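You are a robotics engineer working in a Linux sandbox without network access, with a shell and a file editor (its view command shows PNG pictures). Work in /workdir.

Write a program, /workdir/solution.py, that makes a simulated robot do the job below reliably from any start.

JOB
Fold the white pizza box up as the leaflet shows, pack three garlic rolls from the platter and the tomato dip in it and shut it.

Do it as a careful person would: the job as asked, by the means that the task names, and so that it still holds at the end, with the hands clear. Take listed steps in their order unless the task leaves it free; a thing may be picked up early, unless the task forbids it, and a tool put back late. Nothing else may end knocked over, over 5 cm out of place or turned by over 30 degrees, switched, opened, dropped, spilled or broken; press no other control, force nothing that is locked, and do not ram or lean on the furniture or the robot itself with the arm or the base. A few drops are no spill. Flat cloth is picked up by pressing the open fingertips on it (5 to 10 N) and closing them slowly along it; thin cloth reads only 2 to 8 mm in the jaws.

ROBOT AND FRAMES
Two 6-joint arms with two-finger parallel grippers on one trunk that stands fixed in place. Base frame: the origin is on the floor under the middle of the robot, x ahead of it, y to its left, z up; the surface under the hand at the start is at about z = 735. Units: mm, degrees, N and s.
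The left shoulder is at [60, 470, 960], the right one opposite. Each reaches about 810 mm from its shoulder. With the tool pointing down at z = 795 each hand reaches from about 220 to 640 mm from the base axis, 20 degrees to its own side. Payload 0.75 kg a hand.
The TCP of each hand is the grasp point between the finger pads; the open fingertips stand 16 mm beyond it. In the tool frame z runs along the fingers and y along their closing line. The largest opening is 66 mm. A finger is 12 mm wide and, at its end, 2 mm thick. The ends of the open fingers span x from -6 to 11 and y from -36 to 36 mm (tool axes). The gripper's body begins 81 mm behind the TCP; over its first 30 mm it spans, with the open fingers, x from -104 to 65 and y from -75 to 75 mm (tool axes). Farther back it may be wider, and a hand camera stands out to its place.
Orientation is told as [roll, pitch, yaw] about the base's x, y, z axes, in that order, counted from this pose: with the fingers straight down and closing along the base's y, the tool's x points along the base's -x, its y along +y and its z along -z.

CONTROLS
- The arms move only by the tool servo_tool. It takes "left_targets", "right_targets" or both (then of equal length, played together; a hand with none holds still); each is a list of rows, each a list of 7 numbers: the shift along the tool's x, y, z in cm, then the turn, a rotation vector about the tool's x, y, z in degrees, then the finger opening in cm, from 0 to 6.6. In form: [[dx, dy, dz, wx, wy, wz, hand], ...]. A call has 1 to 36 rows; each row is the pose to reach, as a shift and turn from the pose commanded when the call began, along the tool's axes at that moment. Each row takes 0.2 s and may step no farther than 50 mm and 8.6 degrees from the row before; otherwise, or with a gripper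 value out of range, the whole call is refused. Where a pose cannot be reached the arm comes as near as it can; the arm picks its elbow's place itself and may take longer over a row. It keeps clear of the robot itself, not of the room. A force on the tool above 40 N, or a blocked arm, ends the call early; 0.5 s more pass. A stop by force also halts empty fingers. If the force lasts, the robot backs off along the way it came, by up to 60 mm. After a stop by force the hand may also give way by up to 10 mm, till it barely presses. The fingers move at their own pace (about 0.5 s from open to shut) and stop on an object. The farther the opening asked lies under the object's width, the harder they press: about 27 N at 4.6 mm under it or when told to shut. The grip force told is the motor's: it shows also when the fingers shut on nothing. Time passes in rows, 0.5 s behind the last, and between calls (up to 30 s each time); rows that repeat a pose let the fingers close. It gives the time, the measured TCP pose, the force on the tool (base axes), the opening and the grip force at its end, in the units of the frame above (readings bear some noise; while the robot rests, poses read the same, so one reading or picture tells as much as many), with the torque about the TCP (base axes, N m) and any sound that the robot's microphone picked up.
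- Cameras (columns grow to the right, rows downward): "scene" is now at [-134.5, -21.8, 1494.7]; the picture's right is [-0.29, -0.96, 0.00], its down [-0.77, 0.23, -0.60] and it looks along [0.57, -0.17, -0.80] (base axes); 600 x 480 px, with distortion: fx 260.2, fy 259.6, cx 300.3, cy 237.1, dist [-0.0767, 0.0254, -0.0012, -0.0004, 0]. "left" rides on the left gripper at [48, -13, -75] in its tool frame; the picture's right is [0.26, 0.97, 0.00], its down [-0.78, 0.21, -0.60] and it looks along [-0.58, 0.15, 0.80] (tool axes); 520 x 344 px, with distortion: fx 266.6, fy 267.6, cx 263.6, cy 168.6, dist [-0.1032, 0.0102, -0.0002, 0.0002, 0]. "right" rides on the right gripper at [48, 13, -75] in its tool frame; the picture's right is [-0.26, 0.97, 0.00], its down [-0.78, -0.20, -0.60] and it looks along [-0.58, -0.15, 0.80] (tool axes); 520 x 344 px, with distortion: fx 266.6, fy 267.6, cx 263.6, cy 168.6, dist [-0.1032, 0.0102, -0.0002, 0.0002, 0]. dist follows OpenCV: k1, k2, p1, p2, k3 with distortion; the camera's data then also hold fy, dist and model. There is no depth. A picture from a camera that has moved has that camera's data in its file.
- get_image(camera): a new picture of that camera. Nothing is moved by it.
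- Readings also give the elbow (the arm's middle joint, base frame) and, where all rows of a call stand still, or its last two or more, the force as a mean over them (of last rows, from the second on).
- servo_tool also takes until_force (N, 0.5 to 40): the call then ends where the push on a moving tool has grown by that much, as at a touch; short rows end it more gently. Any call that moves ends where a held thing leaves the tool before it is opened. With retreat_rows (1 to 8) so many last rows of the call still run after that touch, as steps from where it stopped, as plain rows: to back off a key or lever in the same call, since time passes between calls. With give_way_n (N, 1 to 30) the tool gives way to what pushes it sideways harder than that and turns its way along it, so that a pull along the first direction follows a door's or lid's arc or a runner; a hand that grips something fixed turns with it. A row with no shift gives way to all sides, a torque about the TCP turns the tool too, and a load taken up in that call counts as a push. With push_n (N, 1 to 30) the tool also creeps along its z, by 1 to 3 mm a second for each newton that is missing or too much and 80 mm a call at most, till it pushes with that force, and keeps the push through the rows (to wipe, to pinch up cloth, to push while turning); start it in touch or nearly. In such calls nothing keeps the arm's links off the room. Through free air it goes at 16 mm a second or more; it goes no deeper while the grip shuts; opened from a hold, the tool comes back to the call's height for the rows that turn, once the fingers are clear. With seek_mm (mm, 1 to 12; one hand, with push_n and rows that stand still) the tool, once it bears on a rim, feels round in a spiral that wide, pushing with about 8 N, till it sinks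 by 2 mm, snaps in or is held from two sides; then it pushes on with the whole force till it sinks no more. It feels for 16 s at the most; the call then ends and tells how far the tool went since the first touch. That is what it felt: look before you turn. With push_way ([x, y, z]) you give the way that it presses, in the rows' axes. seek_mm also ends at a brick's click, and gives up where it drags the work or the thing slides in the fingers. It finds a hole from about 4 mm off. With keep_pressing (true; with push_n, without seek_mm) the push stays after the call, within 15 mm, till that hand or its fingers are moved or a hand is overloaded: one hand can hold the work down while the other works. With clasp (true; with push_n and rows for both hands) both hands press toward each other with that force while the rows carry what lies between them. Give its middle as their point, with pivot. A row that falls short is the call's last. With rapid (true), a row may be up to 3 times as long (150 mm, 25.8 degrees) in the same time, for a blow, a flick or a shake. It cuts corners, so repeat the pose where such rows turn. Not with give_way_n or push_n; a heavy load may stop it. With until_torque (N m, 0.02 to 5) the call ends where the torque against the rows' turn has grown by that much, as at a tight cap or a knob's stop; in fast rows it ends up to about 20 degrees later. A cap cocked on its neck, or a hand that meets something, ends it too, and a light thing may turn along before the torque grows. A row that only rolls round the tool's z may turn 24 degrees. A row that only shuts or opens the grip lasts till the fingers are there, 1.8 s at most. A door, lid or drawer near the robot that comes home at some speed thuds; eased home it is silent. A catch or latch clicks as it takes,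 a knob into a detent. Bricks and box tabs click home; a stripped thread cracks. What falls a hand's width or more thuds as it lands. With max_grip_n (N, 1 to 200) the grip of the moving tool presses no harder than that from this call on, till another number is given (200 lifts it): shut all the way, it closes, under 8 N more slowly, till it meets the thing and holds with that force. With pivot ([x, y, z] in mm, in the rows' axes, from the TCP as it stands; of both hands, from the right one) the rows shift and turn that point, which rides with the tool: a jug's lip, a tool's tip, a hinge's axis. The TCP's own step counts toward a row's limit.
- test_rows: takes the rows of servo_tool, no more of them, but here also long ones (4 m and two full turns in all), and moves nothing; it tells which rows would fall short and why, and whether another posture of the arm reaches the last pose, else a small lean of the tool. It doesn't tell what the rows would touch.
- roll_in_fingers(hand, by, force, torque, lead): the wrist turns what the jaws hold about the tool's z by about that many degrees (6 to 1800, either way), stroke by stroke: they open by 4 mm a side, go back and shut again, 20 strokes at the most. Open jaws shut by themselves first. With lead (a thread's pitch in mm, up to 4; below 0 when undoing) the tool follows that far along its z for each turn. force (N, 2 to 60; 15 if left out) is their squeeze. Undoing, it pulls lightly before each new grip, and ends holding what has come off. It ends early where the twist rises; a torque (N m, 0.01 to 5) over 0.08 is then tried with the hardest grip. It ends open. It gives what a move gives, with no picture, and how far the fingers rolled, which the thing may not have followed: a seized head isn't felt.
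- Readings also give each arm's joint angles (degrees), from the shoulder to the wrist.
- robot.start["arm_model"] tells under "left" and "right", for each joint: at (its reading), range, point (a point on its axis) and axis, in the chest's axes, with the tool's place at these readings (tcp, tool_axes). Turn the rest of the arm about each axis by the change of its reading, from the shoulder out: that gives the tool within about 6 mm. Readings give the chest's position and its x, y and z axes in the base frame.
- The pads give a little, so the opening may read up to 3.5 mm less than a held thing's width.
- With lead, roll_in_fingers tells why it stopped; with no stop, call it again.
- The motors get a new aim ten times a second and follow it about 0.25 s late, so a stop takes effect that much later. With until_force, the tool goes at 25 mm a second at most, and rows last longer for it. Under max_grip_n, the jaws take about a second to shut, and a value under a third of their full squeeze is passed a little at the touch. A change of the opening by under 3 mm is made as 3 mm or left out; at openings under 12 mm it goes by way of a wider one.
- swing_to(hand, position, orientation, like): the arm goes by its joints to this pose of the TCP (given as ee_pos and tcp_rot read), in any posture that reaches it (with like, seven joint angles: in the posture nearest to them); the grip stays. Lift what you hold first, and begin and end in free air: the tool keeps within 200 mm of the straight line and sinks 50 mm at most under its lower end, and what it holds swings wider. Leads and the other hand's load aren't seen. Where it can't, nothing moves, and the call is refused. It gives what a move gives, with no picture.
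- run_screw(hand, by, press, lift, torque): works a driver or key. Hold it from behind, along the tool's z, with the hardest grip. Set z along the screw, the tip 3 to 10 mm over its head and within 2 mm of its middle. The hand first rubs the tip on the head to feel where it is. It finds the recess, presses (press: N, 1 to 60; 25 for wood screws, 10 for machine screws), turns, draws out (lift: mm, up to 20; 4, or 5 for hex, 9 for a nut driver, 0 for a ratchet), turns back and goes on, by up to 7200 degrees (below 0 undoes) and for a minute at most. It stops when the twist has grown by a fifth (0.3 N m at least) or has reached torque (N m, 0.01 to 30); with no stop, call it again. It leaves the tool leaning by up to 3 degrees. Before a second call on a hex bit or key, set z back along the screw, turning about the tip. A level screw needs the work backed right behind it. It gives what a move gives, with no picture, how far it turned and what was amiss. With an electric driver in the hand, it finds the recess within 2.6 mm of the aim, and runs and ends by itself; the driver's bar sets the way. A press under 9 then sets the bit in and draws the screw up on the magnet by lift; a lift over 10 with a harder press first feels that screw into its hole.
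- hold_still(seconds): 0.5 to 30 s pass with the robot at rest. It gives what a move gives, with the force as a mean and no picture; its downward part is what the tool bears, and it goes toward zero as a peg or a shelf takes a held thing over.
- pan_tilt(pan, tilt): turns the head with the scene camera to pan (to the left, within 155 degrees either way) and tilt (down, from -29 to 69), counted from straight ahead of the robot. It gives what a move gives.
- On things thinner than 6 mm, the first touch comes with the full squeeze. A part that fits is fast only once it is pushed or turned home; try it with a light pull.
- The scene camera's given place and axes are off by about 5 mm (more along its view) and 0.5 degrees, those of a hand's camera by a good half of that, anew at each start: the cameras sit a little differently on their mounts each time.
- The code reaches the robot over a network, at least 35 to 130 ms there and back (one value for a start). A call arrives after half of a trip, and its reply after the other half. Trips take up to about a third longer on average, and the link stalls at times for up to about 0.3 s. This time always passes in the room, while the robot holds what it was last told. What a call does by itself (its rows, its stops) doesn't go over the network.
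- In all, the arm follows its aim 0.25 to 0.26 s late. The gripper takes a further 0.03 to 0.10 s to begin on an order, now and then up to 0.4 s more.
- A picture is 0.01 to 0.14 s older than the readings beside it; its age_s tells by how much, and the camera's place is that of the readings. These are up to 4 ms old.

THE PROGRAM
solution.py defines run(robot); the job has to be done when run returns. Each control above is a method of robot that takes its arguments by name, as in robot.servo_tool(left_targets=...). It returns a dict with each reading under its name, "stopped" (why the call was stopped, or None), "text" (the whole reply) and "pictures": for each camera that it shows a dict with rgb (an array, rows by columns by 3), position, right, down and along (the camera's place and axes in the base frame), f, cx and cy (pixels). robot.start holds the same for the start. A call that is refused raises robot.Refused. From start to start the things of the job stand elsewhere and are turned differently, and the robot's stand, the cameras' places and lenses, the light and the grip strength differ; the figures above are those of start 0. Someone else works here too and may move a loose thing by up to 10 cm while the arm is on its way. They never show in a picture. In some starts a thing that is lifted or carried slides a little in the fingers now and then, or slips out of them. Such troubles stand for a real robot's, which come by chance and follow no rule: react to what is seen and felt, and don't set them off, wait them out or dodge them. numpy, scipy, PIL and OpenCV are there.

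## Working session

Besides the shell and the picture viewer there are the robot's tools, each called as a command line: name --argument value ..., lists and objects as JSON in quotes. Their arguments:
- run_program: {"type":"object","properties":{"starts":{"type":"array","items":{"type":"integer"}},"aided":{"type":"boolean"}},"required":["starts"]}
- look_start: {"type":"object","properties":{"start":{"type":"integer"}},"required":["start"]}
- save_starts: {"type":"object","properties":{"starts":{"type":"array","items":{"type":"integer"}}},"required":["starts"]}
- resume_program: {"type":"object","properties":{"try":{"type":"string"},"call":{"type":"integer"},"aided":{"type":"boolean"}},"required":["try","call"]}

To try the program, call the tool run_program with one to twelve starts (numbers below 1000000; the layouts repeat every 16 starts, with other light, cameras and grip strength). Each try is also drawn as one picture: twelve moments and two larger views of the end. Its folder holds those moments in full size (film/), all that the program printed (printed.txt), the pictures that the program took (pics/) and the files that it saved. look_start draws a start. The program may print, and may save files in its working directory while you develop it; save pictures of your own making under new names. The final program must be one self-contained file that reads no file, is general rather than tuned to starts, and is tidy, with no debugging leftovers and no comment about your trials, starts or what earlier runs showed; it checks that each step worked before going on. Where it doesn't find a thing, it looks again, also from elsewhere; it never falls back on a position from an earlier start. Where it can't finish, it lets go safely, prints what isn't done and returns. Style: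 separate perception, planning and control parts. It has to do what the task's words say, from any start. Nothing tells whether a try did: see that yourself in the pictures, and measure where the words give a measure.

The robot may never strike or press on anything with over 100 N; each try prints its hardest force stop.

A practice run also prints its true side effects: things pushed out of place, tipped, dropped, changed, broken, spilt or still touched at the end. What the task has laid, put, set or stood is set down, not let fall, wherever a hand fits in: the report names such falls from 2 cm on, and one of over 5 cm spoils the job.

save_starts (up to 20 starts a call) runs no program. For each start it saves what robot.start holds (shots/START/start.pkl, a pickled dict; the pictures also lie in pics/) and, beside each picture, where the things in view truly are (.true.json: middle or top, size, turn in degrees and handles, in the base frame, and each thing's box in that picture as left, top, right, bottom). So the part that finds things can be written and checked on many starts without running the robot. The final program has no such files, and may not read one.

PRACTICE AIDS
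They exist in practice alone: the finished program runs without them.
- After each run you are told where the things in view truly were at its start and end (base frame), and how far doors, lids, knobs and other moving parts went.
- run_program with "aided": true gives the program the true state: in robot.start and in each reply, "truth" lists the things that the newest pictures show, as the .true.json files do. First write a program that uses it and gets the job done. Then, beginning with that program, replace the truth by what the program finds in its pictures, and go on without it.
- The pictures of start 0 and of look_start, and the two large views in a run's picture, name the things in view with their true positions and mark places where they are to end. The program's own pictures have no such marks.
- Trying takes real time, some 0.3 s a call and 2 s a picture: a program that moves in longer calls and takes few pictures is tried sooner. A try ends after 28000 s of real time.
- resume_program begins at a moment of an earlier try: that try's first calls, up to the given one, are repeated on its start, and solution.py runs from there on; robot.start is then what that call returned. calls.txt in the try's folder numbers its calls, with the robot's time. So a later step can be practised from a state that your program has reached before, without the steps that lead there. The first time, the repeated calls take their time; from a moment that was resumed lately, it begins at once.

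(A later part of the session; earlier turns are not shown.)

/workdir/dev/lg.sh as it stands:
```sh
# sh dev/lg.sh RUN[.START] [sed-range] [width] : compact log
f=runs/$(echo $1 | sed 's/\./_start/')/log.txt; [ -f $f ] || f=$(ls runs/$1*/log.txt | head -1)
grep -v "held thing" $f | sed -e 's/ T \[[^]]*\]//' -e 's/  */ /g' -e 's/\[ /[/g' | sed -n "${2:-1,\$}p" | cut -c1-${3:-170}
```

run_program --starts '[2,3,5,7,8,11,13,20]' --aided true

```text
start 2: the program ran to its end; ended at 175 s after 107 calls; force stops 5, the hardest at 48 N; side effects: none; picture: runs/043_start2/film.png
truly, at the start (base frame, mm): white pizza box middle [396.0, 226.0, 736.0], turned -153.0 degrees; garlic roll middle [433.0, -252.0, 760.0], turned -168.0 degrees; white pizza box inside top [396.0, 225.0, 738.0], turned -153.0 degrees; garlic roll middle [362.0, -215.0, 760.0], turned 152.0 degrees; garlic roll middle [503.0, -290.0, 760.0], turned -128.0 degrees; tomato dip middle [574.0, -328.0, 760.0], turned -118.0 degrees; white pizza box right back ear middle [349.0, 81.0, 736.0], turned to 0.0 degrees (shut 90.0, open 0.0); platter middle [468.0, -271.0, 741.0], turned -118.0 degrees; white pizza box right lid wing middle [407.0, -9.0, 736.0], turned to 0.0 degrees (shut 90.0, open 0.0); white pizza box right side middle [299.0, 177.0, 736.0], turned to -0.0 degrees (shut 90.0, open 0.0); white pizza box back wall middle [445.0, 130.0, 736.0], turned to -0.0 degrees (shut 90.0, open 0.0); white pizza box lid middle [492.0, 38.0, 736.0], turned to 0.0 degrees (shut 90.0, open 0.0); white pizza box right front ear middle [250.0, 272.0, 736.0], turned to -0.0 degrees (shut 90.0, open 0.0); white pizza box lid flap middle [537.0, -49.0, 736.0], turned to 0.0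 degrees (shut 90.0, open 0.0); white pizza box left back ear middle [541.0, 180.0, 736.0], turned to 0.0 degrees (shut 90.0, open 0.0); white pizza box left lid wing middle [581.0, 80.0, 736.0], turned to 0.0 degrees (shut 90.0, open 0.0)
truly, at the end (base frame, mm): white pizza box middle [466.0, 184.0, 736.0], turned -175.0 degrees; garlic roll middle [433.0, -252.0, 760.0], turned -168.0 degrees; white pizza box inside top [466.0, 182.0, 738.0], turned -175.0 degrees; garlic roll middle [362.0, -215.0, 760.0], turned 152.0 degrees; garlic roll middle [503.0, -290.0, 760.0], turned -128.0 degrees; tomato dip middle [574.0, -328.0, 760.0], turned -118.0 degrees; white pizza box right side middle [359.0, 174.0, 744.0], turned to 16.9 degrees (shut 90.0, open 0.0); white pizza box right back ear middle [370.0, 67.0, 744.0], turned to 0.2 degrees (shut 90.0, open 0.0); white pizza box right front ear middle [350.0, 281.0, 744.0], turned to 0.0 degrees (shut 90.0, open 0.0); white pizza box back wall middle [476.0, 76.0, 736.0], turned to -0.0 degrees (shut 90.0, open 0.0); white pizza box front wall middle [456.0, 291.0, 737.0], turned to 0.7 degrees (shut 90.0, open 0.0); platter middle [468.0, -271.0, 741.0], turned -118.0 degrees; white pizza box wall top middle [453.0, 321.0, 737.0], turned to -0.1 degrees (shut 90.0, open 0.0); white pizza box inner wall middle [450.0, 350.0, 738.0], turned to -0.1 degrees (shut 90.0, open 0.0); white pizza box right lid wing middle [389.0, -39.0, 737.0], turned to 1.0 degrees (shut 90.0, open 0.0); white pizza box left side middle [574.0, 194.0, 737.0], turned to 0.1 degrees (shut 90.0, open 0.0)
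truly, parts that move: white pizza box right back ear turns from 90 (shut) to 0 (open) degrees: 0 at the start, 0 to 0.2 on the way, 0.2 at the end; white pizza box right lid wing turns from 90 (shut) to 0 (open) degrees: 0 at the start, 0 to 1 on the way, 1 at the end; white pizza box right side turns from 90 (shut) to 0 (open) degrees: -0 at the start, -0 to 61.1 on the way, 16.9 at the end; white pizza box back wall turns from 90 (shut) to 0 (open) degrees: -0 at the start, -0 to 2.7 on the way, -0 at the end; white pizza box lid turns from 90 (shut) to 0 (open) degrees: 0 at the start, -0.1 to 0.7 on the way, 0 at the end; white pizza box right front ear turns from 90 (shut) to 0 (open) degrees: -0 at the start, -0 to -0 on the way, 0 at the end; white pizza box lid flap turns from 90 (shut) to 0 (open) degrees: 0 at the start, 0 to 0.1 on the way, 0.1 at the end; white pizza box left back ear turns from 90 (shut) to 0 (open) degrees: 0 at the start, 0 to 0.1 on the way, 0 at the end
107 175s FAILED fold the sides up: the near side would not bend tip [-116   -4  207] F [ 0  1 -2] T [-0.  0.  0.] g 66/0 | (466,184,5) Sn=17

start 3: the program ran to its end; ended at 1056 s after 546 calls; force stops 0; side effects: none; picture: runs/043_start3/film.png
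truly, at the start (base frame, mm): white pizza box middle [389.0, 80.0, 736.0], turned -159.0 degrees; garlic roll middle [288.0, -295.0, 760.0], turned 174.0 degrees; white pizza box inside top [390.0, 78.0, 738.0], turned -159.0 degrees; garlic roll middle [447.0, -312.0, 760.0], turned -106.0 degrees; garlic roll middle [368.0, -303.0, 760.0], turned -146.0 degrees; tomato dip middle [527.0, -320.0, 760.0], turned -96.0 degrees; white pizza box right back ear middle [326.0, -59.0, 736.0], turned to 0.0 degrees (shut 90.0, open 0.0); white pizza box right side middle [288.0, 41.0, 736.0], turned to -0.0 degrees (shut 90.0, open 0.0); white pizza box back wall middle [428.0, -22.0, 736.0], turned to -0.0 degrees (shut 90.0, open 0.0); white pizza box right lid wing middle [374.0, -156.0, 736.0], turned to 0.0 degrees (shut 90.0, open 0.0); white pizza box right front ear middle [250.0, 142.0, 736.0], turned to -0.0 degrees (shut 90.0, open 0.0); white pizza box lid middle [464.0, -118.0, 736.0], turned to 0.0 degrees (shut 90.0, open 0.0); white pizza box front wall middle [351.0, 181.0, 736.0], turned to -0.0 degrees (shut 90.0, open 0.0); white pizza box wall top middle [341.0, 209.0, 736.0], turned to -0.0 degrees (shut 90.0, open 0.0); white pizza box left back ear middle [528.0, 17.0, 736.0], turned to 0.0 degrees (shut 90.0, open 0.0); white pizza box left side middle [491.0, 118.0, 736.0], turned to -0.0 degrees (shut 90.0, open 0.0)
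truly, at the end (base frame, mm): white pizza box middle [384.0, 203.0, 736.0], turned 180.0 degrees; white pizza box wall top middle [384.0, 281.0, 789.0], turned to 94.2 degrees (shut 90.0, open 0.0); white pizza box right lid wing middle [310.0, 199.0, 768.0], turned to 98.8 degrees (shut 90.0, open 0.0); white pizza box right side middle [302.0, 203.0, 763.0], turned to 89.8 degrees (shut 90.0, open 0.0); white pizza box lid middle [384.0, 195.0, 788.0], turned to 93.4 degrees (shut 90.0, open 0.0); white pizza box lid flap middle [384.0, 273.0, 764.0], turned to 86.4 degrees (shut 90.0, open 0.0); white pizza box inner wall middle [384.0, 277.0, 763.0], turned to 85.0 degrees (shut 90.0, open 0.0); white pizza box front wall middle [384.0, 284.0, 763.0], turned to 89.5 degrees (shut 90.0, open 0.0); white pizza box back wall middle [384.0, 120.0, 763.0], turned to 87.7 degrees (shut 90.0, open 0.0); white pizza box left side middle [466.0, 202.0, 763.0], turned to 89.8 degrees (shut 90.0, open 0.0); platter middle [408.0, -308.0, 741.0], turned -96.0 degrees
truly, parts that move: white pizza box right back ear turns from 90 (shut) to 0 (open) degrees: 0 at the start, -78.9 to 163.3 on the way, 89.5 at the end; white pizza box right side turns from 90 (shut) to 0 (open) degrees: -0 at the start, -0 to 162.1 on the way, 89.8 at the end; white pizza box back wall turns from 90 (shut) to 0 (open) degrees: -0 at the start, -2.9 to 90.5 on the way, 87.7 at the end; white pizza box right lid wing turns from 90 (shut) to 0 (open) degrees: 0 at the start, 0 to 172 on the way, 98.8 at the end; white pizza box right front ear turns from 90 (shut) to 0 (open) degrees: -0 at the start, -78.9 to 159.9 on the way, 89.6 at the end; white pizza box lid turns from 90 (shut) to 0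 (open) degrees: 0 at the start, -1.4 to 93.4 on the way, 93.4 at the end; white pizza box front wall turns from 90 (shut) to 0 (open) degrees: -0 at the start, -0.1 to 90.5 on the way, 89.5 at the end; white pizza box wall top turns from 90 (shut) to 0 (open) degrees: -0 at the start, -0 to 98.2 on the way, 94.2 at the end
546 1053s DONE tip [-78  67 144] F [ 3 -3 -1] T [-0.   0.   0.1] g 66/0 | (384,203,0) F=90 T=94 I=85 B=88 L=93 P=86 Sf=90 Eff=90 Ebf~90 Wf~99 Sn=90 Efn~90 Ebn=90 Wn=99

start 5: the program ran to its end; ended at 191 s after 121 calls; force stops 5, the hardest at 48 N; side effects: none; picture: runs/043_start5/film.png
truly, at the start (base frame, mm): white pizza box middle [343.0, 92.0, 736.0], turned -132.0 degrees; garlic roll middle [454.0, -260.0, 760.0], turned 86.0 degrees; white pizza box inside top [344.0, 91.0, 738.0], turned -132.0 degrees; garlic roll middle [534.0, -252.0, 760.0], turned 46.0 degrees; garlic roll middle [614.0, -244.0, 760.0], turned 6.0 degrees; tomato dip middle [375.0, -268.0, 760.0], turned 96.0 degrees; platter middle [494.0, -256.0, 741.0], turned 96.0 degrees; white pizza box right lid wing middle [438.0, -124.0, 736.0], turned to 0.0 degrees (shut 90.0, open 0.0); white pizza box right side middle [271.0, 11.0, 736.0], turned to -0.0 degrees (shut 90.0, open 0.0); white pizza box right back ear middle [351.0, -60.0, 736.0], turned to 0.0 degrees (shut 90.0, open 0.0); white pizza box front wall middle [263.0, 164.0, 736.0], turned to -0.0 degrees (shut 90.0, open 0.0); white pizza box back wall middle [424.0, 19.0, 736.0], turned to -0.0 degrees (shut 90.0, open 0.0); white pizza box wall top middle [240.0, 184.0, 736.0], turned to -0.0 degrees (shut 90.0, open 0.0); white pizza box inner wall middle [219.0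, 204.0, 736.0], turned to -0.0 degrees (shut 90.0, open 0.0); white pizza box lid middle [500.0, -49.0, 736.0], turned to 0.0 degrees (shut 90.0, open 0.0); white pizza box left side middle [416.0, 172.0, 736.0], turned to -0.0 degrees (shut 90.0, open 0.0)
truly, at the end (base frame, mm): white pizza box middle [460.0, 188.0, 736.0], turned -175.0 degrees; garlic roll middle [454.0, -260.0, 760.0], turned 86.0 degrees; white pizza box inside top [460.0, 186.0, 738.0], turned -175.0 degrees; garlic roll middle [534.0, -252.0, 760.0], turned 46.0 degrees; garlic roll middle [614.0, -244.0, 760.0], turned 6.0 degrees; tomato dip middle [375.0, -268.0, 760.0], turned 96.0 degrees; white pizza box right side middle [354.0, 179.0, 746.0], turned to 20.3 degrees (shut 90.0, open 0.0); white pizza box right back ear middle [362.0, 72.0, 746.0], turned to 0.2 degrees (shut 90.0, open 0.0); white pizza box right front ear middle [346.0, 287.0, 746.0], turned to 0.1 degrees (shut 90.0, open 0.0); white pizza box back wall middle [468.0, 80.0, 736.0], turned to 0.0 degrees (shut 90.0, open 0.0); white pizza box front wall middle [451.0, 296.0, 737.0], turned to 0.8 degrees (shut 90.0, open 0.0); white pizza box wall top middle [449.0, 326.0, 737.0], turned to -0.0 degrees (shut 90.0, open 0.0); white pizza box right lid wing middle [380.0, -34.0, 737.0], turned to 1.0 degrees (shut 90.0, open 0.0); platter middle [494.0, -256.0, 741.0], turned 96.0 degrees; white pizza box inner wall middle [447.0, 355.0, 738.0], turned to -0.0 degrees (shut 90.0, open 0.0); white pizza box left side middle [568.0, 196.0, 737.0], turned to 0.1 degrees (shut 90.0, open 0.0)
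truly, parts that move: white pizza box right lid wing turns from 90 (shut) to 0 (open) degrees: 0 at the start, 0 to 1 on the way, 1 at the end; white pizza box right side turns from 90 (shut) to 0 (open) degrees: -0 at the start, -0 to 66.5 on the way, 20.3 at the end; white pizza box right back ear turns from 90 (shut) to 0 (open) degrees: 0 at the start, 0 to 0.2 on the way, 0.2 at the end; white pizza box front wall turns from 90 (shut) to 0 (open) degrees: -0 at the start, -0 to 1.9 on the way, 0.8 at the end; white pizza box back wall turns from 90 (shut) to 0 (open) degrees: -0 at the start, -0 to 2.7 on the way, 0 at the end; white pizza box wall top turns from 90 (shut) to 0 (open) degrees: -0 at the start, -0 to -0 on the way, -0 at the end; white pizza box inner wall turns from 90 (shut) to 0 (open) degrees: -0 at the start, -0 to -0 on the way, -0 at the end; white pizza box lid turns from 90 (shut) to 0 (open) degrees: 0 at the start, 0 to 0.7 on the way, -0 at the end
121 191s FAILED fold the sides up: the near side would not bend tip [-122   -6  204] F [ 0  0 -2] T [-0. -0. -0.] g 66/0 | (460,188,5) Sn=20

start 7: the program ran to its end; ended at 1058 s after 557 calls; force stops 1, the hardest at 40 N; side effects: none; picture: runs/043_start7/film.png
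truly, at the start (base frame, mm): white pizza box middle [381.0, 132.0, 736.0], turned -147.0 degrees; garlic roll middle [330.0, -322.0, 760.0], turned -156.0 degrees; white pizza box inside top [382.0, 131.0, 738.0], turned -147.0 degrees; garlic roll middle [476.0, -259.0, 760.0], turned -76.0 degrees; garlic roll middle [403.0, -290.0, 760.0], turned -116.0 degrees; tomato dip middle [550.0, -227.0, 760.0], turned -66.0 degrees; white pizza box right back ear middle [350.0, -17.0, 736.0], turned to 0.0 degrees (shut 90.0, open 0.0); white pizza box right side middle [291.0, 73.0, 736.0], turned to -0.0 degrees (shut 90.0, open 0.0); white pizza box back wall middle [441.0, 42.0, 736.0], turned to -0.0 degrees (shut 90.0, open 0.0); white pizza box right lid wing middle [418.0, -101.0, 736.0], turned to 0.0 degrees (shut 90.0, open 0.0); white pizza box lid middle [498.0, -44.0, 736.0], turned to 0.0 degrees (shut 90.0, open 0.0); white pizza box right front ear middle [232.0, 162.0, 736.0], turned to -0.0 degrees (shut 90.0, open 0.0); white pizza box left back ear middle [531.0, 102.0, 736.0], turned to 0.0 degrees (shut 90.0, open 0.0); white pizza box front wall middle [322.0, 222.0, 736.0], turned to -0.0 degrees (shut 90.0, open 0.0); white pizza box left side middle [472.0, 192.0, 736.0], turned to -0.0 degrees (shut 90.0, open 0.0); white pizza box wall top middle [305.0, 247.0, 736.0], turned to -0.0 degrees (shut 90.0, open 0.0)
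truly, at the end (base frame, mm): white pizza box middle [391.0, 201.0, 736.0], turned 179.0 degrees; white pizza box wall top middle [392.0, 280.0, 789.0], turned to 94.2 degrees (shut 90.0, open 0.0); white pizza box right lid wing middle [318.0, 197.0, 766.0], turned to 100.3 degrees (shut 90.0, open 0.0); white pizza box right side middle [309.0, 202.0, 763.0], turned to 89.8 degrees (shut 90.0, open 0.0); white pizza box lid middle [391.0, 194.0, 786.0], turned to 94.7 degrees (shut 90.0, open 0.0); white pizza box inner wall middle [392.0, 276.0, 763.0], turned to 85.1 degrees (shut 90.0, open 0.0); white pizza box front wall middle [392.0, 283.0, 763.0], turned to 89.5 degrees (shut 90.0, open 0.0); white pizza box lid flap middle [392.0, 271.0, 761.0], turned to 85.1 degrees (shut 90.0, open 0.0); white pizza box back wall middle [390.0, 118.0, 763.0], turned to 87.8 degrees (shut 90.0, open 0.0); white pizza box left side middle [473.0, 200.0, 763.0], turned to 89.8 degrees (shut 90.0, open 0.0); platter middle [440.0, -275.0, 741.0], turned -66.0 degrees
truly, parts that move: white pizza box right back ear turns from 90 (shut) to 0 (open) degrees: 0 at the start, -78.9 to 162 on the way, 89.5 at the end; white pizza box right side turns from 90 (shut) to 0 (open) degrees: -0 at the start, -0 to 162.1 on the way, 89.8 at the end; white pizza box back wall turns from 90 (shut) to 0 (open) degrees: -0 at the start, -0.9 to 90.5 on the way, 87.8 at the end; white pizza box right lid wing turns from 90 (shut) to 0 (open) degrees: 0 at the start, 0 to 172 on the way, 100.3 at the end; white pizza box lid turns from 90 (shut) to 0 (open) degrees: 0 at the start, -0.5 to 94.7 on the way, 94.7 at the end; white pizza box right front ear turns from 90 (shut) to 0 (open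) degrees: -0 at the start, -78.9 to 159.7 on the way, 89.6 at the end; white pizza box left back ear turns from 90 (shut) to 0 (open) degrees: 0 at the start, -78.9 to 160.8 on the way, 89.5 at the end; white pizza box front wall turns from 90 (shut) to 0 (open) degrees: -0 at the start, -0.1 to 90.5 on the way, 89.5 at the end
557 1055s DONE tip [-82  67 144] F [ 3 -2 -1] T [-0.1  0.   0.1] g 66/0 | (391,201,-1) F=90 T=94 I=85 B=88 L=95 P=85 Sf=90 Eff=90 Ebf~90 Wf~99 Sn=90 Efn~90 Ebn=90 Wn=100

start 8: the program ran to its end; ended at 715 s after 364 calls; force stops 2, the hardest at 48 N; side effects: none; picture: runs/043_start8/film.png
truly, at the start (base frame, mm): white pizza box middle [354.0, 118.0, 736.0], turned -152.0 degrees; garlic roll middle [572.0, -283.0, 760.0], turned 12.0 degrees; white pizza box inside top [355.0, 117.0, 738.0], turned -152.0 degrees; garlic roll middle [493.0, -300.0, 760.0], turned 52.0 degrees; garlic roll middle [415.0, -317.0, 760.0], turned 92.0 degrees; tomato dip middle [337.0, -335.0, 760.0], turned 102.0 degrees; white pizza box right back ear middle [309.0, -27.0, 736.0], turned to 0.0 degrees (shut 90.0, open 0.0); white pizza box right side middle [258.0, 68.0, 736.0], turned to -0.0 degrees (shut 90.0, open 0.0); white pizza box back wall middle [405.0, 22.0, 736.0], turned to -0.0 degrees (shut 90.0, open 0.0); white pizza box right lid wing middle [368.0, -117.0, 736.0], turned to 0.0 degrees (shut 90.0, open 0.0); platter middle [454.0, -309.0, 741.0], turned 102.0 degrees; white pizza box lid middle [453.0, -69.0, 736.0], turned to 0.0 degrees (shut 90.0, open 0.0); white pizza box right front ear middle [209.0, 163.0, 736.0], turned to -0.0 degrees (shut 90.0, open 0.0); white pizza box front wall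 middle [304.0, 214.0, 736.0], turned to -0.0 degrees (shut 90.0, open 0.0); white pizza box left back ear middle [500.0, 73.0, 736.0], turned to 0.0 degrees (shut 90.0, open 0.0); white pizza box left side middle [450.0, 168.0, 736.0], turned to -0.0 degrees (shut 90.0, open 0.0)
truly, at the end (base frame, mm): white pizza box middle [277.0, -99.0, 744.0], turned -169.0 degrees; garlic roll middle [572.0, -283.0, 760.0], turned 12.0 degrees; white pizza box inside top [277.0, -100.0, 746.0], turned -169.0 degrees; garlic roll middle [493.0, -300.0, 760.0], turned 52.0 degrees; garlic roll middle [415.0, -317.0, 760.0], turned 92.0 degrees; white pizza box left lid wing middle [388.0, -290.0, 793.0], turned to 99.8 degrees (shut 90.0, open 0.0); white pizza box right lid wing middle [244.0, -318.0, 793.0], turned to 101.1 degrees (shut 90.0, open 0.0); white pizza box lid middle [316.0, -304.0, 773.0], turned to 2.1 degrees (shut 90.0, open 0.0); white pizza box lid flap middle [334.0, -399.0, 790.0], turned to -0.1 degrees (shut 90.0, open 0.0); white pizza box left back ear middle [342.0, -164.0, 778.0], turned to 88.5 degrees (shut 90.0, open 0.0); white pizza box back wall middle [297.0, -205.0, 755.0], turned to 2.6 degrees (shut 90.0, open 0.0); white pizza box right back ear middle [240.0, -184.0, 777.0], turned to 87.8 degrees (shut 90.0, open 0.0); white pizza box wall top middle [261.0, -17.0, 790.0], turned to 80.1 degrees (shut 90.0, open 0.0); platter middle [454.0, -309.0, 741.0], turned 102.0 degrees; white pizza box front wall middle [261.0, -16.0, 763.0], turned to 89.6 degrees (shut 90.0, open 0.0); white pizza box inner wall middle [262.0, -23.0, 765.0], turned to 99.0 degrees (shut 90.0, open 0.0)
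truly, parts that move: white pizza box right back ear turns from 90 (shut) to 0 (open) degrees: 0 at the start, -71.7 to 161.4 on the way, 87.8 at the end; white pizza box right side turns from 90 (shut) to 0 (open) degrees: -0 at the start, -0 to 160.7 on the way, 91.2 at the end; white pizza box back wall turns from 90 (shut) to 0 (open) degrees: -0 at the start, -0.1 to 2.6 on the way, 2.6 at the end; white pizza box right lid wing turns from 90 (shut) to 0 (open) degrees: 0 at the start, 0 to 172 on the way, 101.1 at the end; white pizza box lid turns from 90 (shut) to 0 (open) degrees: 0 at the start, -0.1 to 2.1 on the way, 2.1 at the end; white pizza box right front ear turns from 90 (shut) to 0 (open) degrees: -0 at the start, -77.2 to 161.2 on the way, 89.6 at the end; white pizza box front wall turns from 90 (shut) to 0 (open) degrees: -0 at the start, -0.1 to 90.5 on the way, 89.6 at the end; white pizza box left back ear turns from 90 (shut) to 0 (open) degrees: 0 at the start, -78.9 to 160.9 on the way, 88.5 at the end
364 715s FAILED crease the wings and the flap: the box is not seen where and as it should be tip [139 243 206] F [ 1 -2 -2] T [-0.1  0.   0. ] g 66/0 | (277,-99,11 z8 t5) F=90 T=80 I~99 B=3 L=2 Sf~90 Eff=90 Ebf=88 Wf=100 Sn~91 Efn~90 Ebn=88 Wn=101

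start 11: the program ran to its end; ended at 572 s after 319 calls; force stops 2, the hardest at 41 N; side effects: none; picture: runs/043_start11/film.png
truly, at the start (base frame, mm): white pizza box middle [448.0, 200.0, 736.0], turned -179.0 degrees; garlic roll middle [572.0, -366.0, 760.0], turned -126.0 degrees; white pizza box inside top [448.0, 199.0, 738.0], turned -179.0 degrees; garlic roll middle [649.0, -346.0, 760.0], turned -86.0 degrees; garlic roll middle [494.0, -385.0, 760.0], turned -166.0 degrees; tomato dip middle [727.0, -327.0, 760.0], turned -76.0 degrees; white pizza box right back ear middle [341.0, 92.0, 736.0], turned to 0.0 degrees (shut 90.0, open 0.0); white pizza box right lid wing middle [353.0, -15.0, 736.0], turned to 0.0 degrees (shut 90.0, open 0.0); white pizza box back wall middle [449.0, 92.0, 736.0], turned to -0.0 degrees (shut 90.0, open 0.0); white pizza box lid middle [450.0, -11.0, 736.0], turned to 0.0 degrees (shut 90.0, open 0.0); white pizza box right side middle [340.0, 199.0, 736.0], turned to -0.0 degrees (shut 90.0, open 0.0); platter middle [610.0, -356.0, 741.0], turned -76.0 degrees; white pizza box lid flap middle [451.0, -109.0, 736.0], turned to 0.0 degrees (shut 90.0, open 0.0); white pizza box left lid wing middle [548.0, -13.0, 736.0], turned to 0.0 degrees (shut 90.0, open 0.0); white pizza box left back ear middle [557.0, 94.0, 736.0], turned to 0.0 degrees (shut 90.0, open 0.0); white pizza box right front ear middle [339.0, 307.0, 736.0], turned to -0.0 degrees (shut 90.0, open 0.0)
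truly, at the end (base frame, mm): white pizza box middle [419.0, 200.0, 737.0], turned -177.0 degrees; white pizza box inside top [419.0, 198.0, 738.0], turned -177.0 degrees; tomato dip middle [727.0, -327.0, 760.0], turned -76.0 degrees; white pizza box inner wall middle [415.0, 297.0, 801.0], turned to 71.6 degrees (shut 90.0, open 0.0); white pizza box wall top middle [414.0, 316.0, 781.0], turned to 16.9 degrees (shut 90.0, open 0.0); white pizza box right front ear middle [364.0, 277.0, 762.0], turned to 88.5 degrees (shut 90.0, open 0.0); white pizza box front wall middle [415.0, 298.0, 757.0], turned to 51.4 degrees (shut 90.0, open 0.0); white pizza box left back ear middle [474.0, 123.0, 763.0], turned to 88.5 degrees (shut 90.0, open 0.0); white pizza box left front ear middle [467.0, 281.0, 763.0], turned to 88.8 degrees (shut 90.0, open 0.0); white pizza box right back ear middle [371.0, 115.0, 762.0], turned to 80.5 degrees (shut 90.0, open 0.0); white pizza box right side middle [338.0, 196.0, 763.0], turned to 91.5 degrees (shut 90.0, open 0.0); white pizza box left side middle [500.0, 204.0, 763.0], turned to 90.9 degrees (shut 90.0, open 0.0); white pizza box back wall middle [424.0, 92.0, 737.0], turned to -0.0 degrees (shut 90.0, open 0.0); white pizza box lid middle [428.0, -11.0, 736.0], turned to 0.0 degrees (shut 90.0, open 0.0); white pizza box left lid wing middle [526.0, -10.0, 737.0], turned to 0.1 degrees (shut 90.0, open 0.0); white pizza box right lid wing middle [331.0, -19.0, 737.0], turned to 0.1 degrees (shut 90.0, open 0.0)
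truly, parts that move: white pizza box right back ear turns from 90 (shut) to 0 (open) degrees: 0 at the start, -69.4 to 162.4 on the way, 80.5 at the end; white pizza box right lid wing turns from 90 (shut) to 0 (open) degrees: 0 at the start, 0 to 0.1 on the way, 0.1 at the end; white pizza box back wall turns from 90 (shut) to 0 (open) degrees: -0 at the start, -1 to 4.4 on the way, -0 at the end; white pizza box lid turns from 90 (shut) to 0 (open) degrees: 0 at the start, -0.3 to 0.7 on the way, 0 at the end; white pizza box right side turns from 90 (shut) to 0 (open) degrees: -0 at the start, -0 to 160.8 on the way, 91.5 at the end; white pizza box lid flap turns from 90 (shut) to 0 (open) degrees: 0 at the start, 0 to 0.1 on the way, 0.1 at the end; white pizza box left lid wing turns from 90 (shut) to 0 (open) degrees: 0 at the start, 0 to 0.1 on the way, 0.1 at the end; white pizza box left back ear turns from 90 (shut) to 0 (open) degrees: 0 at the start, -78.9 to 161.5 on the way, 88.5 at the end
319 572s FAILED fold the front wall and lock the inner wall: the tabs of the inner wall did not click in tip [-47 103 204] F [ 0  0 -2] T [-0.  -0.  -0.1] g 66/0 | (419,200,3) F=51 T=17 I=72 Sf=91 Eff=89 Ebf=88 Sn=92 Efn=88 Ebn=80

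start 13: the program ran to its end; ended at 763 s after 390 calls; force stops 0; side effects: none; picture: runs/043_start13/film.png
truly, at the start (base frame, mm): white pizza box middle [411.0, 253.0, 736.0], turned -149.0 degrees; garlic roll middle [561.0, -308.0, 760.0], turned 132.0 degrees; white pizza box inside top [412.0, 252.0, 738.0], turned -149.0 degrees; garlic roll middle [660.0, -182.0, 760.0], turned 52.0 degrees; garlic roll middle [611.0, -245.0, 760.0], turned 92.0 degrees; tomato dip middle [512.0, -371.0, 760.0], turned 142.0 degrees; white pizza box right back ear middle [374.0, 105.0, 736.0], turned to 0.0 degrees (shut 90.0, open 0.0); white pizza box back wall middle [467.0, 160.0, 736.0], turned to -0.0 degrees (shut 90.0, open 0.0); white pizza box right side middle [318.0, 197.0, 736.0], turned to -0.0 degrees (shut 90.0, open 0.0); white pizza box right lid wing middle [438.0, 19.0, 736.0], turned to 0.0 degrees (shut 90.0, open 0.0); white pizza box lid middle [520.0, 72.0, 736.0], turned to 0.0 degrees (shut 90.0, open 0.0); white pizza box left back ear middle [559.0, 217.0, 736.0], turned to 0.0 degrees (shut 90.0, open 0.0); white pizza box right front ear middle [263.0, 289.0, 736.0], turned to -0.0 degrees (shut 90.0, open 0.0); white pizza box left side middle [503.0, 309.0, 736.0], turned to -0.0 degrees (shut 90.0, open 0.0); white pizza box front wall middle [355.0, 346.0, 736.0], turned to -0.0 degrees (shut 90.0, open 0.0); white pizza box left lid wing middle [605.0, 120.0, 736.0], turned to 0.0 degrees (shut 90.0, open 0.0)
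truly, at the end (base frame, mm): white pizza box middle [308.0, 336.0, 737.0], turned 176.0 degrees; garlic roll middle [561.0, -308.0, 760.0], turned 132.0 degrees; white pizza box inside top [308.0, 335.0, 738.0], turned 176.0 degrees; garlic roll middle [660.0, -182.0, 760.0], turned 52.0 degrees; garlic roll middle [611.0, -245.0, 760.0], turned 92.0 degrees; tomato dip middle [512.0, -371.0, 760.0], turned 142.0 degrees; white pizza box right lid wing middle [198.0, 130.0, 748.0], turned to 33.4 degrees (shut 90.0, open 0.0); white pizza box lid middle [292.0, 126.0, 736.0], turned to 0.0 degrees (shut 90.0, open 0.0); white pizza box right back ear middle [250.0, 261.0, 762.0], turned to 86.7 degrees (shut 90.0, open 0.0); white pizza box left lid wing middle [365.0, 117.0, 757.0], turned to 99.0 degrees (shut 90.0, open 0.0); white pizza box back wall middle [300.0, 228.0, 737.0], turned to -0.0 degrees (shut 90.0, open 0.0); white pizza box left back ear middle [354.0, 254.0, 763.0], turned to 88.2 degrees (shut 90.0, open 0.0); white pizza box lid flap middle [284.0, 28.0, 737.0], turned to 0.1 degrees (shut 90.0, open 0.0); white pizza box right side middle [227.0, 343.0, 763.0], turned to 91.4 degrees (shut 90.0, open 0.0); white pizza box left side middle [389.0, 330.0, 763.0], turned to 90.3 degrees (shut 90.0, open 0.0); white pizza box wall top middle [314.0, 415.0, 790.0], turned to 80.1 degrees (shut 90.0, open 0.0)
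truly, parts that move: white pizza box right back ear turns from 90 (shut) to 0 (open) degrees: 0 at the start, -78.9 to 161 on the way, 86.7 at the end; white pizza box back wall turns from 90 (shut) to 0 (open) degrees: -0 at the start, -0.8 to 2.5 on the way, -0 at the end; white pizza box right side turns from 90 (shut) to 0 (open) degrees: -0 at the start, -0 to 161.8 on the way, 91.4 at the end; white pizza box right lid wing turns from 90 (shut) to 0 (open) degrees: 0 at the start, 0 to 72.1 on the way, 33.4 at the end; white pizza box lid turns from 90 (shut) to 0 (open) degrees: 0 at the start, -0.1 to 2.3 on the way, 0 at the end; white pizza box left back ear turns from 90 (shut) to 0 (open) degrees: 0 at the start, -78.9 to 161.9 on the way, 88.2 at the end; white pizza box right front ear turns from 90 (shut) to 0 (open) degrees: -0 at the start, -78.9 to 161 on the way, 89.6 at the end; white pizza box left side turns from 90 (shut) to 0 (open) degrees: -0 at the start, -0 to 161.9 on the way, 90.3 at the end
390 763s FAILED crease the wings and the flap: the near wing and the far wing would not stay up tip [ -41 -184  204] F [ 0  0 -2] T [-0.1 -0.  -0. ] g 66/0 | (308,336,-4) F~90 T=80 I~99 Sf=90 Eff~90 Ebf=88 Wf=99 Sn=91 Efn~90 Ebn=87 Wn=33

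start 20: the program ran to its end; ended at 965 s after 496 calls; force stops 1, the hardest at 48 N; side effects: none; picture: runs/043_start20/film.png
truly, at the start (base frame, mm): white pizza box middle [407.0, 173.0, 736.0], turned -178.0 degrees; garlic roll middle [378.0, -264.0, 760.0], turned -163.0 degrees; white pizza box inside top [407.0, 172.0, 738.0], turned -178.0 degrees; garlic roll middle [452.0, -295.0, 760.0], turned -123.0 degrees; garlic roll middle [305.0, -233.0, 760.0], turned 157.0 degrees; tomato dip middle [525.0, -326.0, 760.0], turned -113.0 degrees; platter middle [415.0, -280.0, 741.0], turned -113.0 degrees; white pizza box lid flap middle [419.0, -136.0, 736.0], turned to 0.0 degrees (shut 90.0, open 0.0); white pizza box right back ear middle [303.0, 62.0, 736.0], turned to 0.0 degrees (shut 90.0, open 0.0); white pizza box right lid wing middle [318.0, -45.0, 736.0], turned to 0.0 degrees (shut 90.0, open 0.0); white pizza box back wall middle [411.0, 65.0, 736.0], turned to -0.0 degrees (shut 90.0, open 0.0); white pizza box lid middle [415.0, -38.0, 736.0], turned to 0.0 degrees (shut 90.0, open 0.0); white pizza box right side middle [299.0, 169.0, 736.0], turned to -0.0 degrees (shut 90.0, open 0.0); white pizza box left lid wing middle [513.0, -37.0, 736.0], turned to 0.0 degrees (shut 90.0, open 0.0); white pizza box left back ear middle [519.0, 70.0, 736.0], turned to 0.0 degrees (shut 90.0, open 0.0); white pizza box right front ear middle [295.0, 277.0, 736.0], turned to -0.0 degrees (shut 90.0, open 0.0)
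truly, at the end (base frame, mm): white pizza box middle [389.0, 198.0, 736.0], turned 178.0 degrees; white pizza box wall top middle [391.0, 276.0, 789.0], turned to 94.1 degrees (shut 90.0, open 0.0); white pizza box right lid wing middle [316.0, 195.0, 766.0], turned to 100.3 degrees (shut 90.0, open 0.0); white pizza box right side middle [307.0, 200.0, 763.0], turned to 89.8 degrees (shut 90.0, open 0.0); white pizza box lid middle [389.0, 191.0, 786.0], turned to 94.6 degrees (shut 90.0, open 0.0); white pizza box inner wall middle [391.0, 272.0, 763.0], turned to 85.1 degrees (shut 90.0, open 0.0); white pizza box front wall middle [391.0, 280.0, 763.0], turned to 89.5 degrees (shut 90.0, open 0.0); white pizza box lid flap middle [391.0, 268.0, 761.0], turned to 85.1 degrees (shut 90.0, open 0.0); white pizza box back wall middle [387.0, 115.0, 763.0], turned to 87.8 degrees (shut 90.0, open 0.0); white pizza box left side middle [470.0, 195.0, 763.0], turned to 89.9 degrees (shut 90.0, open 0.0); platter middle [415.0, -280.0, 741.0], turned -113.0 degrees
truly, parts that move: white pizza box lid flap turns from 90 (shut) to 0 (open) degrees: 0 at the start, 0 to 109.1 on the way, 85.1 at the end; white pizza box right back ear turns from 90 (shut) to 0 (open) degrees: 0 at the start, -78.9 to 161 on the way, 89.5 at the end; white pizza box right lid wing turns from 90 (shut) to 0 (open) degrees: 0 at the start, 0 to 172 on the way, 100.3 at the end; white pizza box back wall turns from 90 (shut) to 0 (open) degrees: -0 at the start, -1.1 to 90.5 on the way, 87.8 at the end; white pizza box lid turns from 90 (shut) to 0 (open) degrees: 0 at the start, -0.5 to 94.7 on the way, 94.6 at the end; white pizza box right side turns from 90 (shut) to 0 (open) degrees: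 -0 at the start, -0 to 162 on the way, 89.8 at the end; white pizza box left lid wing turns from 90 (shut) to 0 (open) degrees: 0 at the start, 0 to 172 on the way, 99.9 at the end; white pizza box left back ear turns from 90 (shut) to 0 (open) degrees: 0 at the start, -78.9 to 162.8 on the way, 89.5 at the end
496 962s DONE tip [-84  68 143] F [ 2 -1 -1] T [-0.1 -0.   0.1] g 66/0 | (389,198,-2) F=90 T=94 I=85 B=88 L=95 P=85 Sf=90 Eff=90 Ebf~90 Wf~100 Sn=90 Efn~90 Ebn=90 Wn=100
```

```bash
cd /workdir; c(){ sed -e 's/ [0-9]*s / /' | cut -c1-${1:-125}; }; sh dev/lg.sh 043.2 | c | sed -n '3,62p'
```

```text
 2 inspect fit 184 0.94 d(3,-2,0) | (396,226,27) 
 4 inspect fit 182 0.93 d(2,-2,-0) | (396,226,27) 
 7 inspect fit 179 0.91 d(2,-1,-0) | (396,226,27) 
 9 inspect fit 154 0.95 d(2,-1,0) | (396,226,27) 
## 1 slide it within reach n=9 t=14
 11 over blank fit 143 0.94 d(2,-1,0) | (396,226,27) 
 12 over blank fit 96 0.90 d(3,-1,0) | (396,226,27) 
 15 dragged 407 184 7 tip [4 27 3] F [-6 7 21] g 40/0 | (403,187,11) 
 15 dragged tip [-14 -222 7] F [10 6 17] g 40/0 | (403,187,11) 
 19 inspect fit 191 0.93 d(3,-2,-0) | (402,186,11) 
 21 over blank fit 112 0.88 d(3,-2,-0) | (402,186,11) 
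 22 over blank fit 109 0.87 d(3,-2,-0) | (402,186,11) 
 25 dragged 403 182 9 tip [0 29 3] F [-4 2 24] g 40/0 | (401,184,9) 
 25 dragged tip [2 -218 7] F [10 1 13] g 40/0 | (401,184,9) 
 26 dragged 402 182 8 tip [1 29 3] F [-7 3 27] g 40/0 | (400,184,9) 
 26 dragged tip [-2 -219 6] F [11 -1 13] g 39/0 | (400,184,9) 
 30 inspect fit 197 0.92 d(3,-2,-1) | (400,184,9) 
## 2 fold the sides up n=31 t=48
 33 hover near side fit 127 0.95 d(3,-3,-1) | (400,184,9) 
 36 down tip [-72 -2 3] F [2 -3 24] g 65/0 | (400,184,9) 
 37 squeeze tip [-74 -2 2] F [-2 -2 29] g 62/6 | (398,184,9) 
 39 lean 12 p25 tip [-74 -2 3] F [-2 -1 26] g 58/14 | (398,184,9) Sn=14
 40 lean 20 p28 tip [-73 -1 3] F [1 -3 23] g 44/0 | (396,184,9) Sn=4
 43 set fit 140 0.92 d(4,-5,-1) | (397,184,9) Sn=4
 46 down tip [-73 -2 3] F [2 -2 29] g 65/0 | (397,184,9) Sn=4
 47 squeeze tip [-77 -3 3] F [0 -1 28] g 55/13 | (394,184,9) Sn=4
 48 lean 18 p22 tip [-77 -3 3] F [-3 1 26] g 54/13 | (394,184,9) Sn=26
 49 lean 36 p21 tip [-81 -2 4] F [-5 4 28] g 50/11 | (394,184,9) Sn=43
 50 lean 54 p19 tip [-80 -2 3] F [-7 5 30] g 50/11 | (394,184,9) Sn=61
 53 set fit 127 0.92 d(3,-5,-0) | (401,185,9) Sn=28
 56 down tip [-69 -3 2] F [0 -2 25] g 65/0 | (401,185,9) Sn=28
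 57 squeeze tip [-69 -3 3] F [1 -4 25] g 56/12 | (400,185,9) Sn=28
 58 lean 17 p25 tip [-73 -2 3] F [-2 -2 25] g 50/10 | (400,185,9) Sn=48
 STOP 59 ['pressing:1371', 'stroke:1395'] row 7 (left hand): the force on the tool passed its limit at 43 N (th
 60 close tip [-91 -3 8] F [0 -1 2] g 42/0 | (416,185,8) Sn=26
 63 set fit 128 0.91 d(0,-5,0) !Sn=26 | (419,186,8) Sn=19
 66 down tip [-71 -3 2] F [0 -2 24] g 65/0 | (419,186,8) Sn=19
 67 squeeze tip [-70 -3 2] F [3 -4 25] g 58/13 | (418,186,8) Sn=19
 68 lean 17 p26 tip [-72 -3 3] F [-1 -2 24] g 54/9 | (418,186,8) Sn=40
 STOP 69 ['pressing:1371', 'stroke:1395'] row 6 (left hand): the force on the tool passed its limit at 42 N (th
 70 close tip [-86 -2 8] F [0 0 1] g 46/0 | (428,185,8) Sn=26
 73 set fit 131 0.94 d(1,-5,1) | (431,186,7) Sn=19
 76 down tip [-71 -4 2] F [0 -2 26] g 66/0 | (431,186,7) Sn=19
 77 squeeze tip [-71 -3 2] F [2 -4 24] g 58/12 | (430,186,7) Sn=18
 78 lean 17 p27 tip [-71 -3 3] F [0 -2 23] g 56/10 | (430,186,7) Sn=39
 STOP 79 ['pressing:1371', 'stroke:1395'] row 7 (left hand): the force on the tool passed its limit at 48 N (th
 80 close tip [-85 -3 7] F [0 0 0] g 46/0 | (440,185,7) Sn=25
 83 set fit 129 0.91 d(1,-5,-0) !Sn=25 | (443,185,7) Sn=18
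 86 down tip [-70 -1 2] F [0 0 27] g 66/0 | (443,185,7) Sn=18
 87 squeeze tip [-70 -2 2] F [2 -4 26] g 59/14 | (442,185,6) Sn=18
 88 lean 17 p25 tip [-73 -1 3] F [0 0 24] g 54/10 | (442,185,6) Sn=38
 STOP 89 ['pressing:1371', 'stroke:1395'] row 6 (left hand): the force on the tool passed its limit at 44 N (th
 90 close tip [-86 -1 8] F [-1 0 2] g 46/0 | (451,183,6) Sn=25
 93 set fit 121 0.86 d(0,-4,1) !Sn=27 | (453,183,6) Sn=17
 96 down tip [-70 -2 2] F [0 -1 27] g 66/0 | (453,183,6) Sn=17
 97 squeeze tip [-71 -2 2] F [1 -3 28] g 58/13 | (452,183,6) Sn=17
 98 lean 17 p25 tip [-72 -2 3] F [-1 0 23] g 56/10 | (452,183,6) Sn=37
 STOP 99 ['pressing:1371', 'stroke:1395'] row 7 (left hand): the force on the tool passed its limit at 42 N (th
100 close tip [-87 -3 5] F [1 -3 1] g 46/0 | (463,183,6) Sn=23
103 set fit 127 0.89 d(0,-5,1) !Sn=26 | (466,184,5) Sn=17
```

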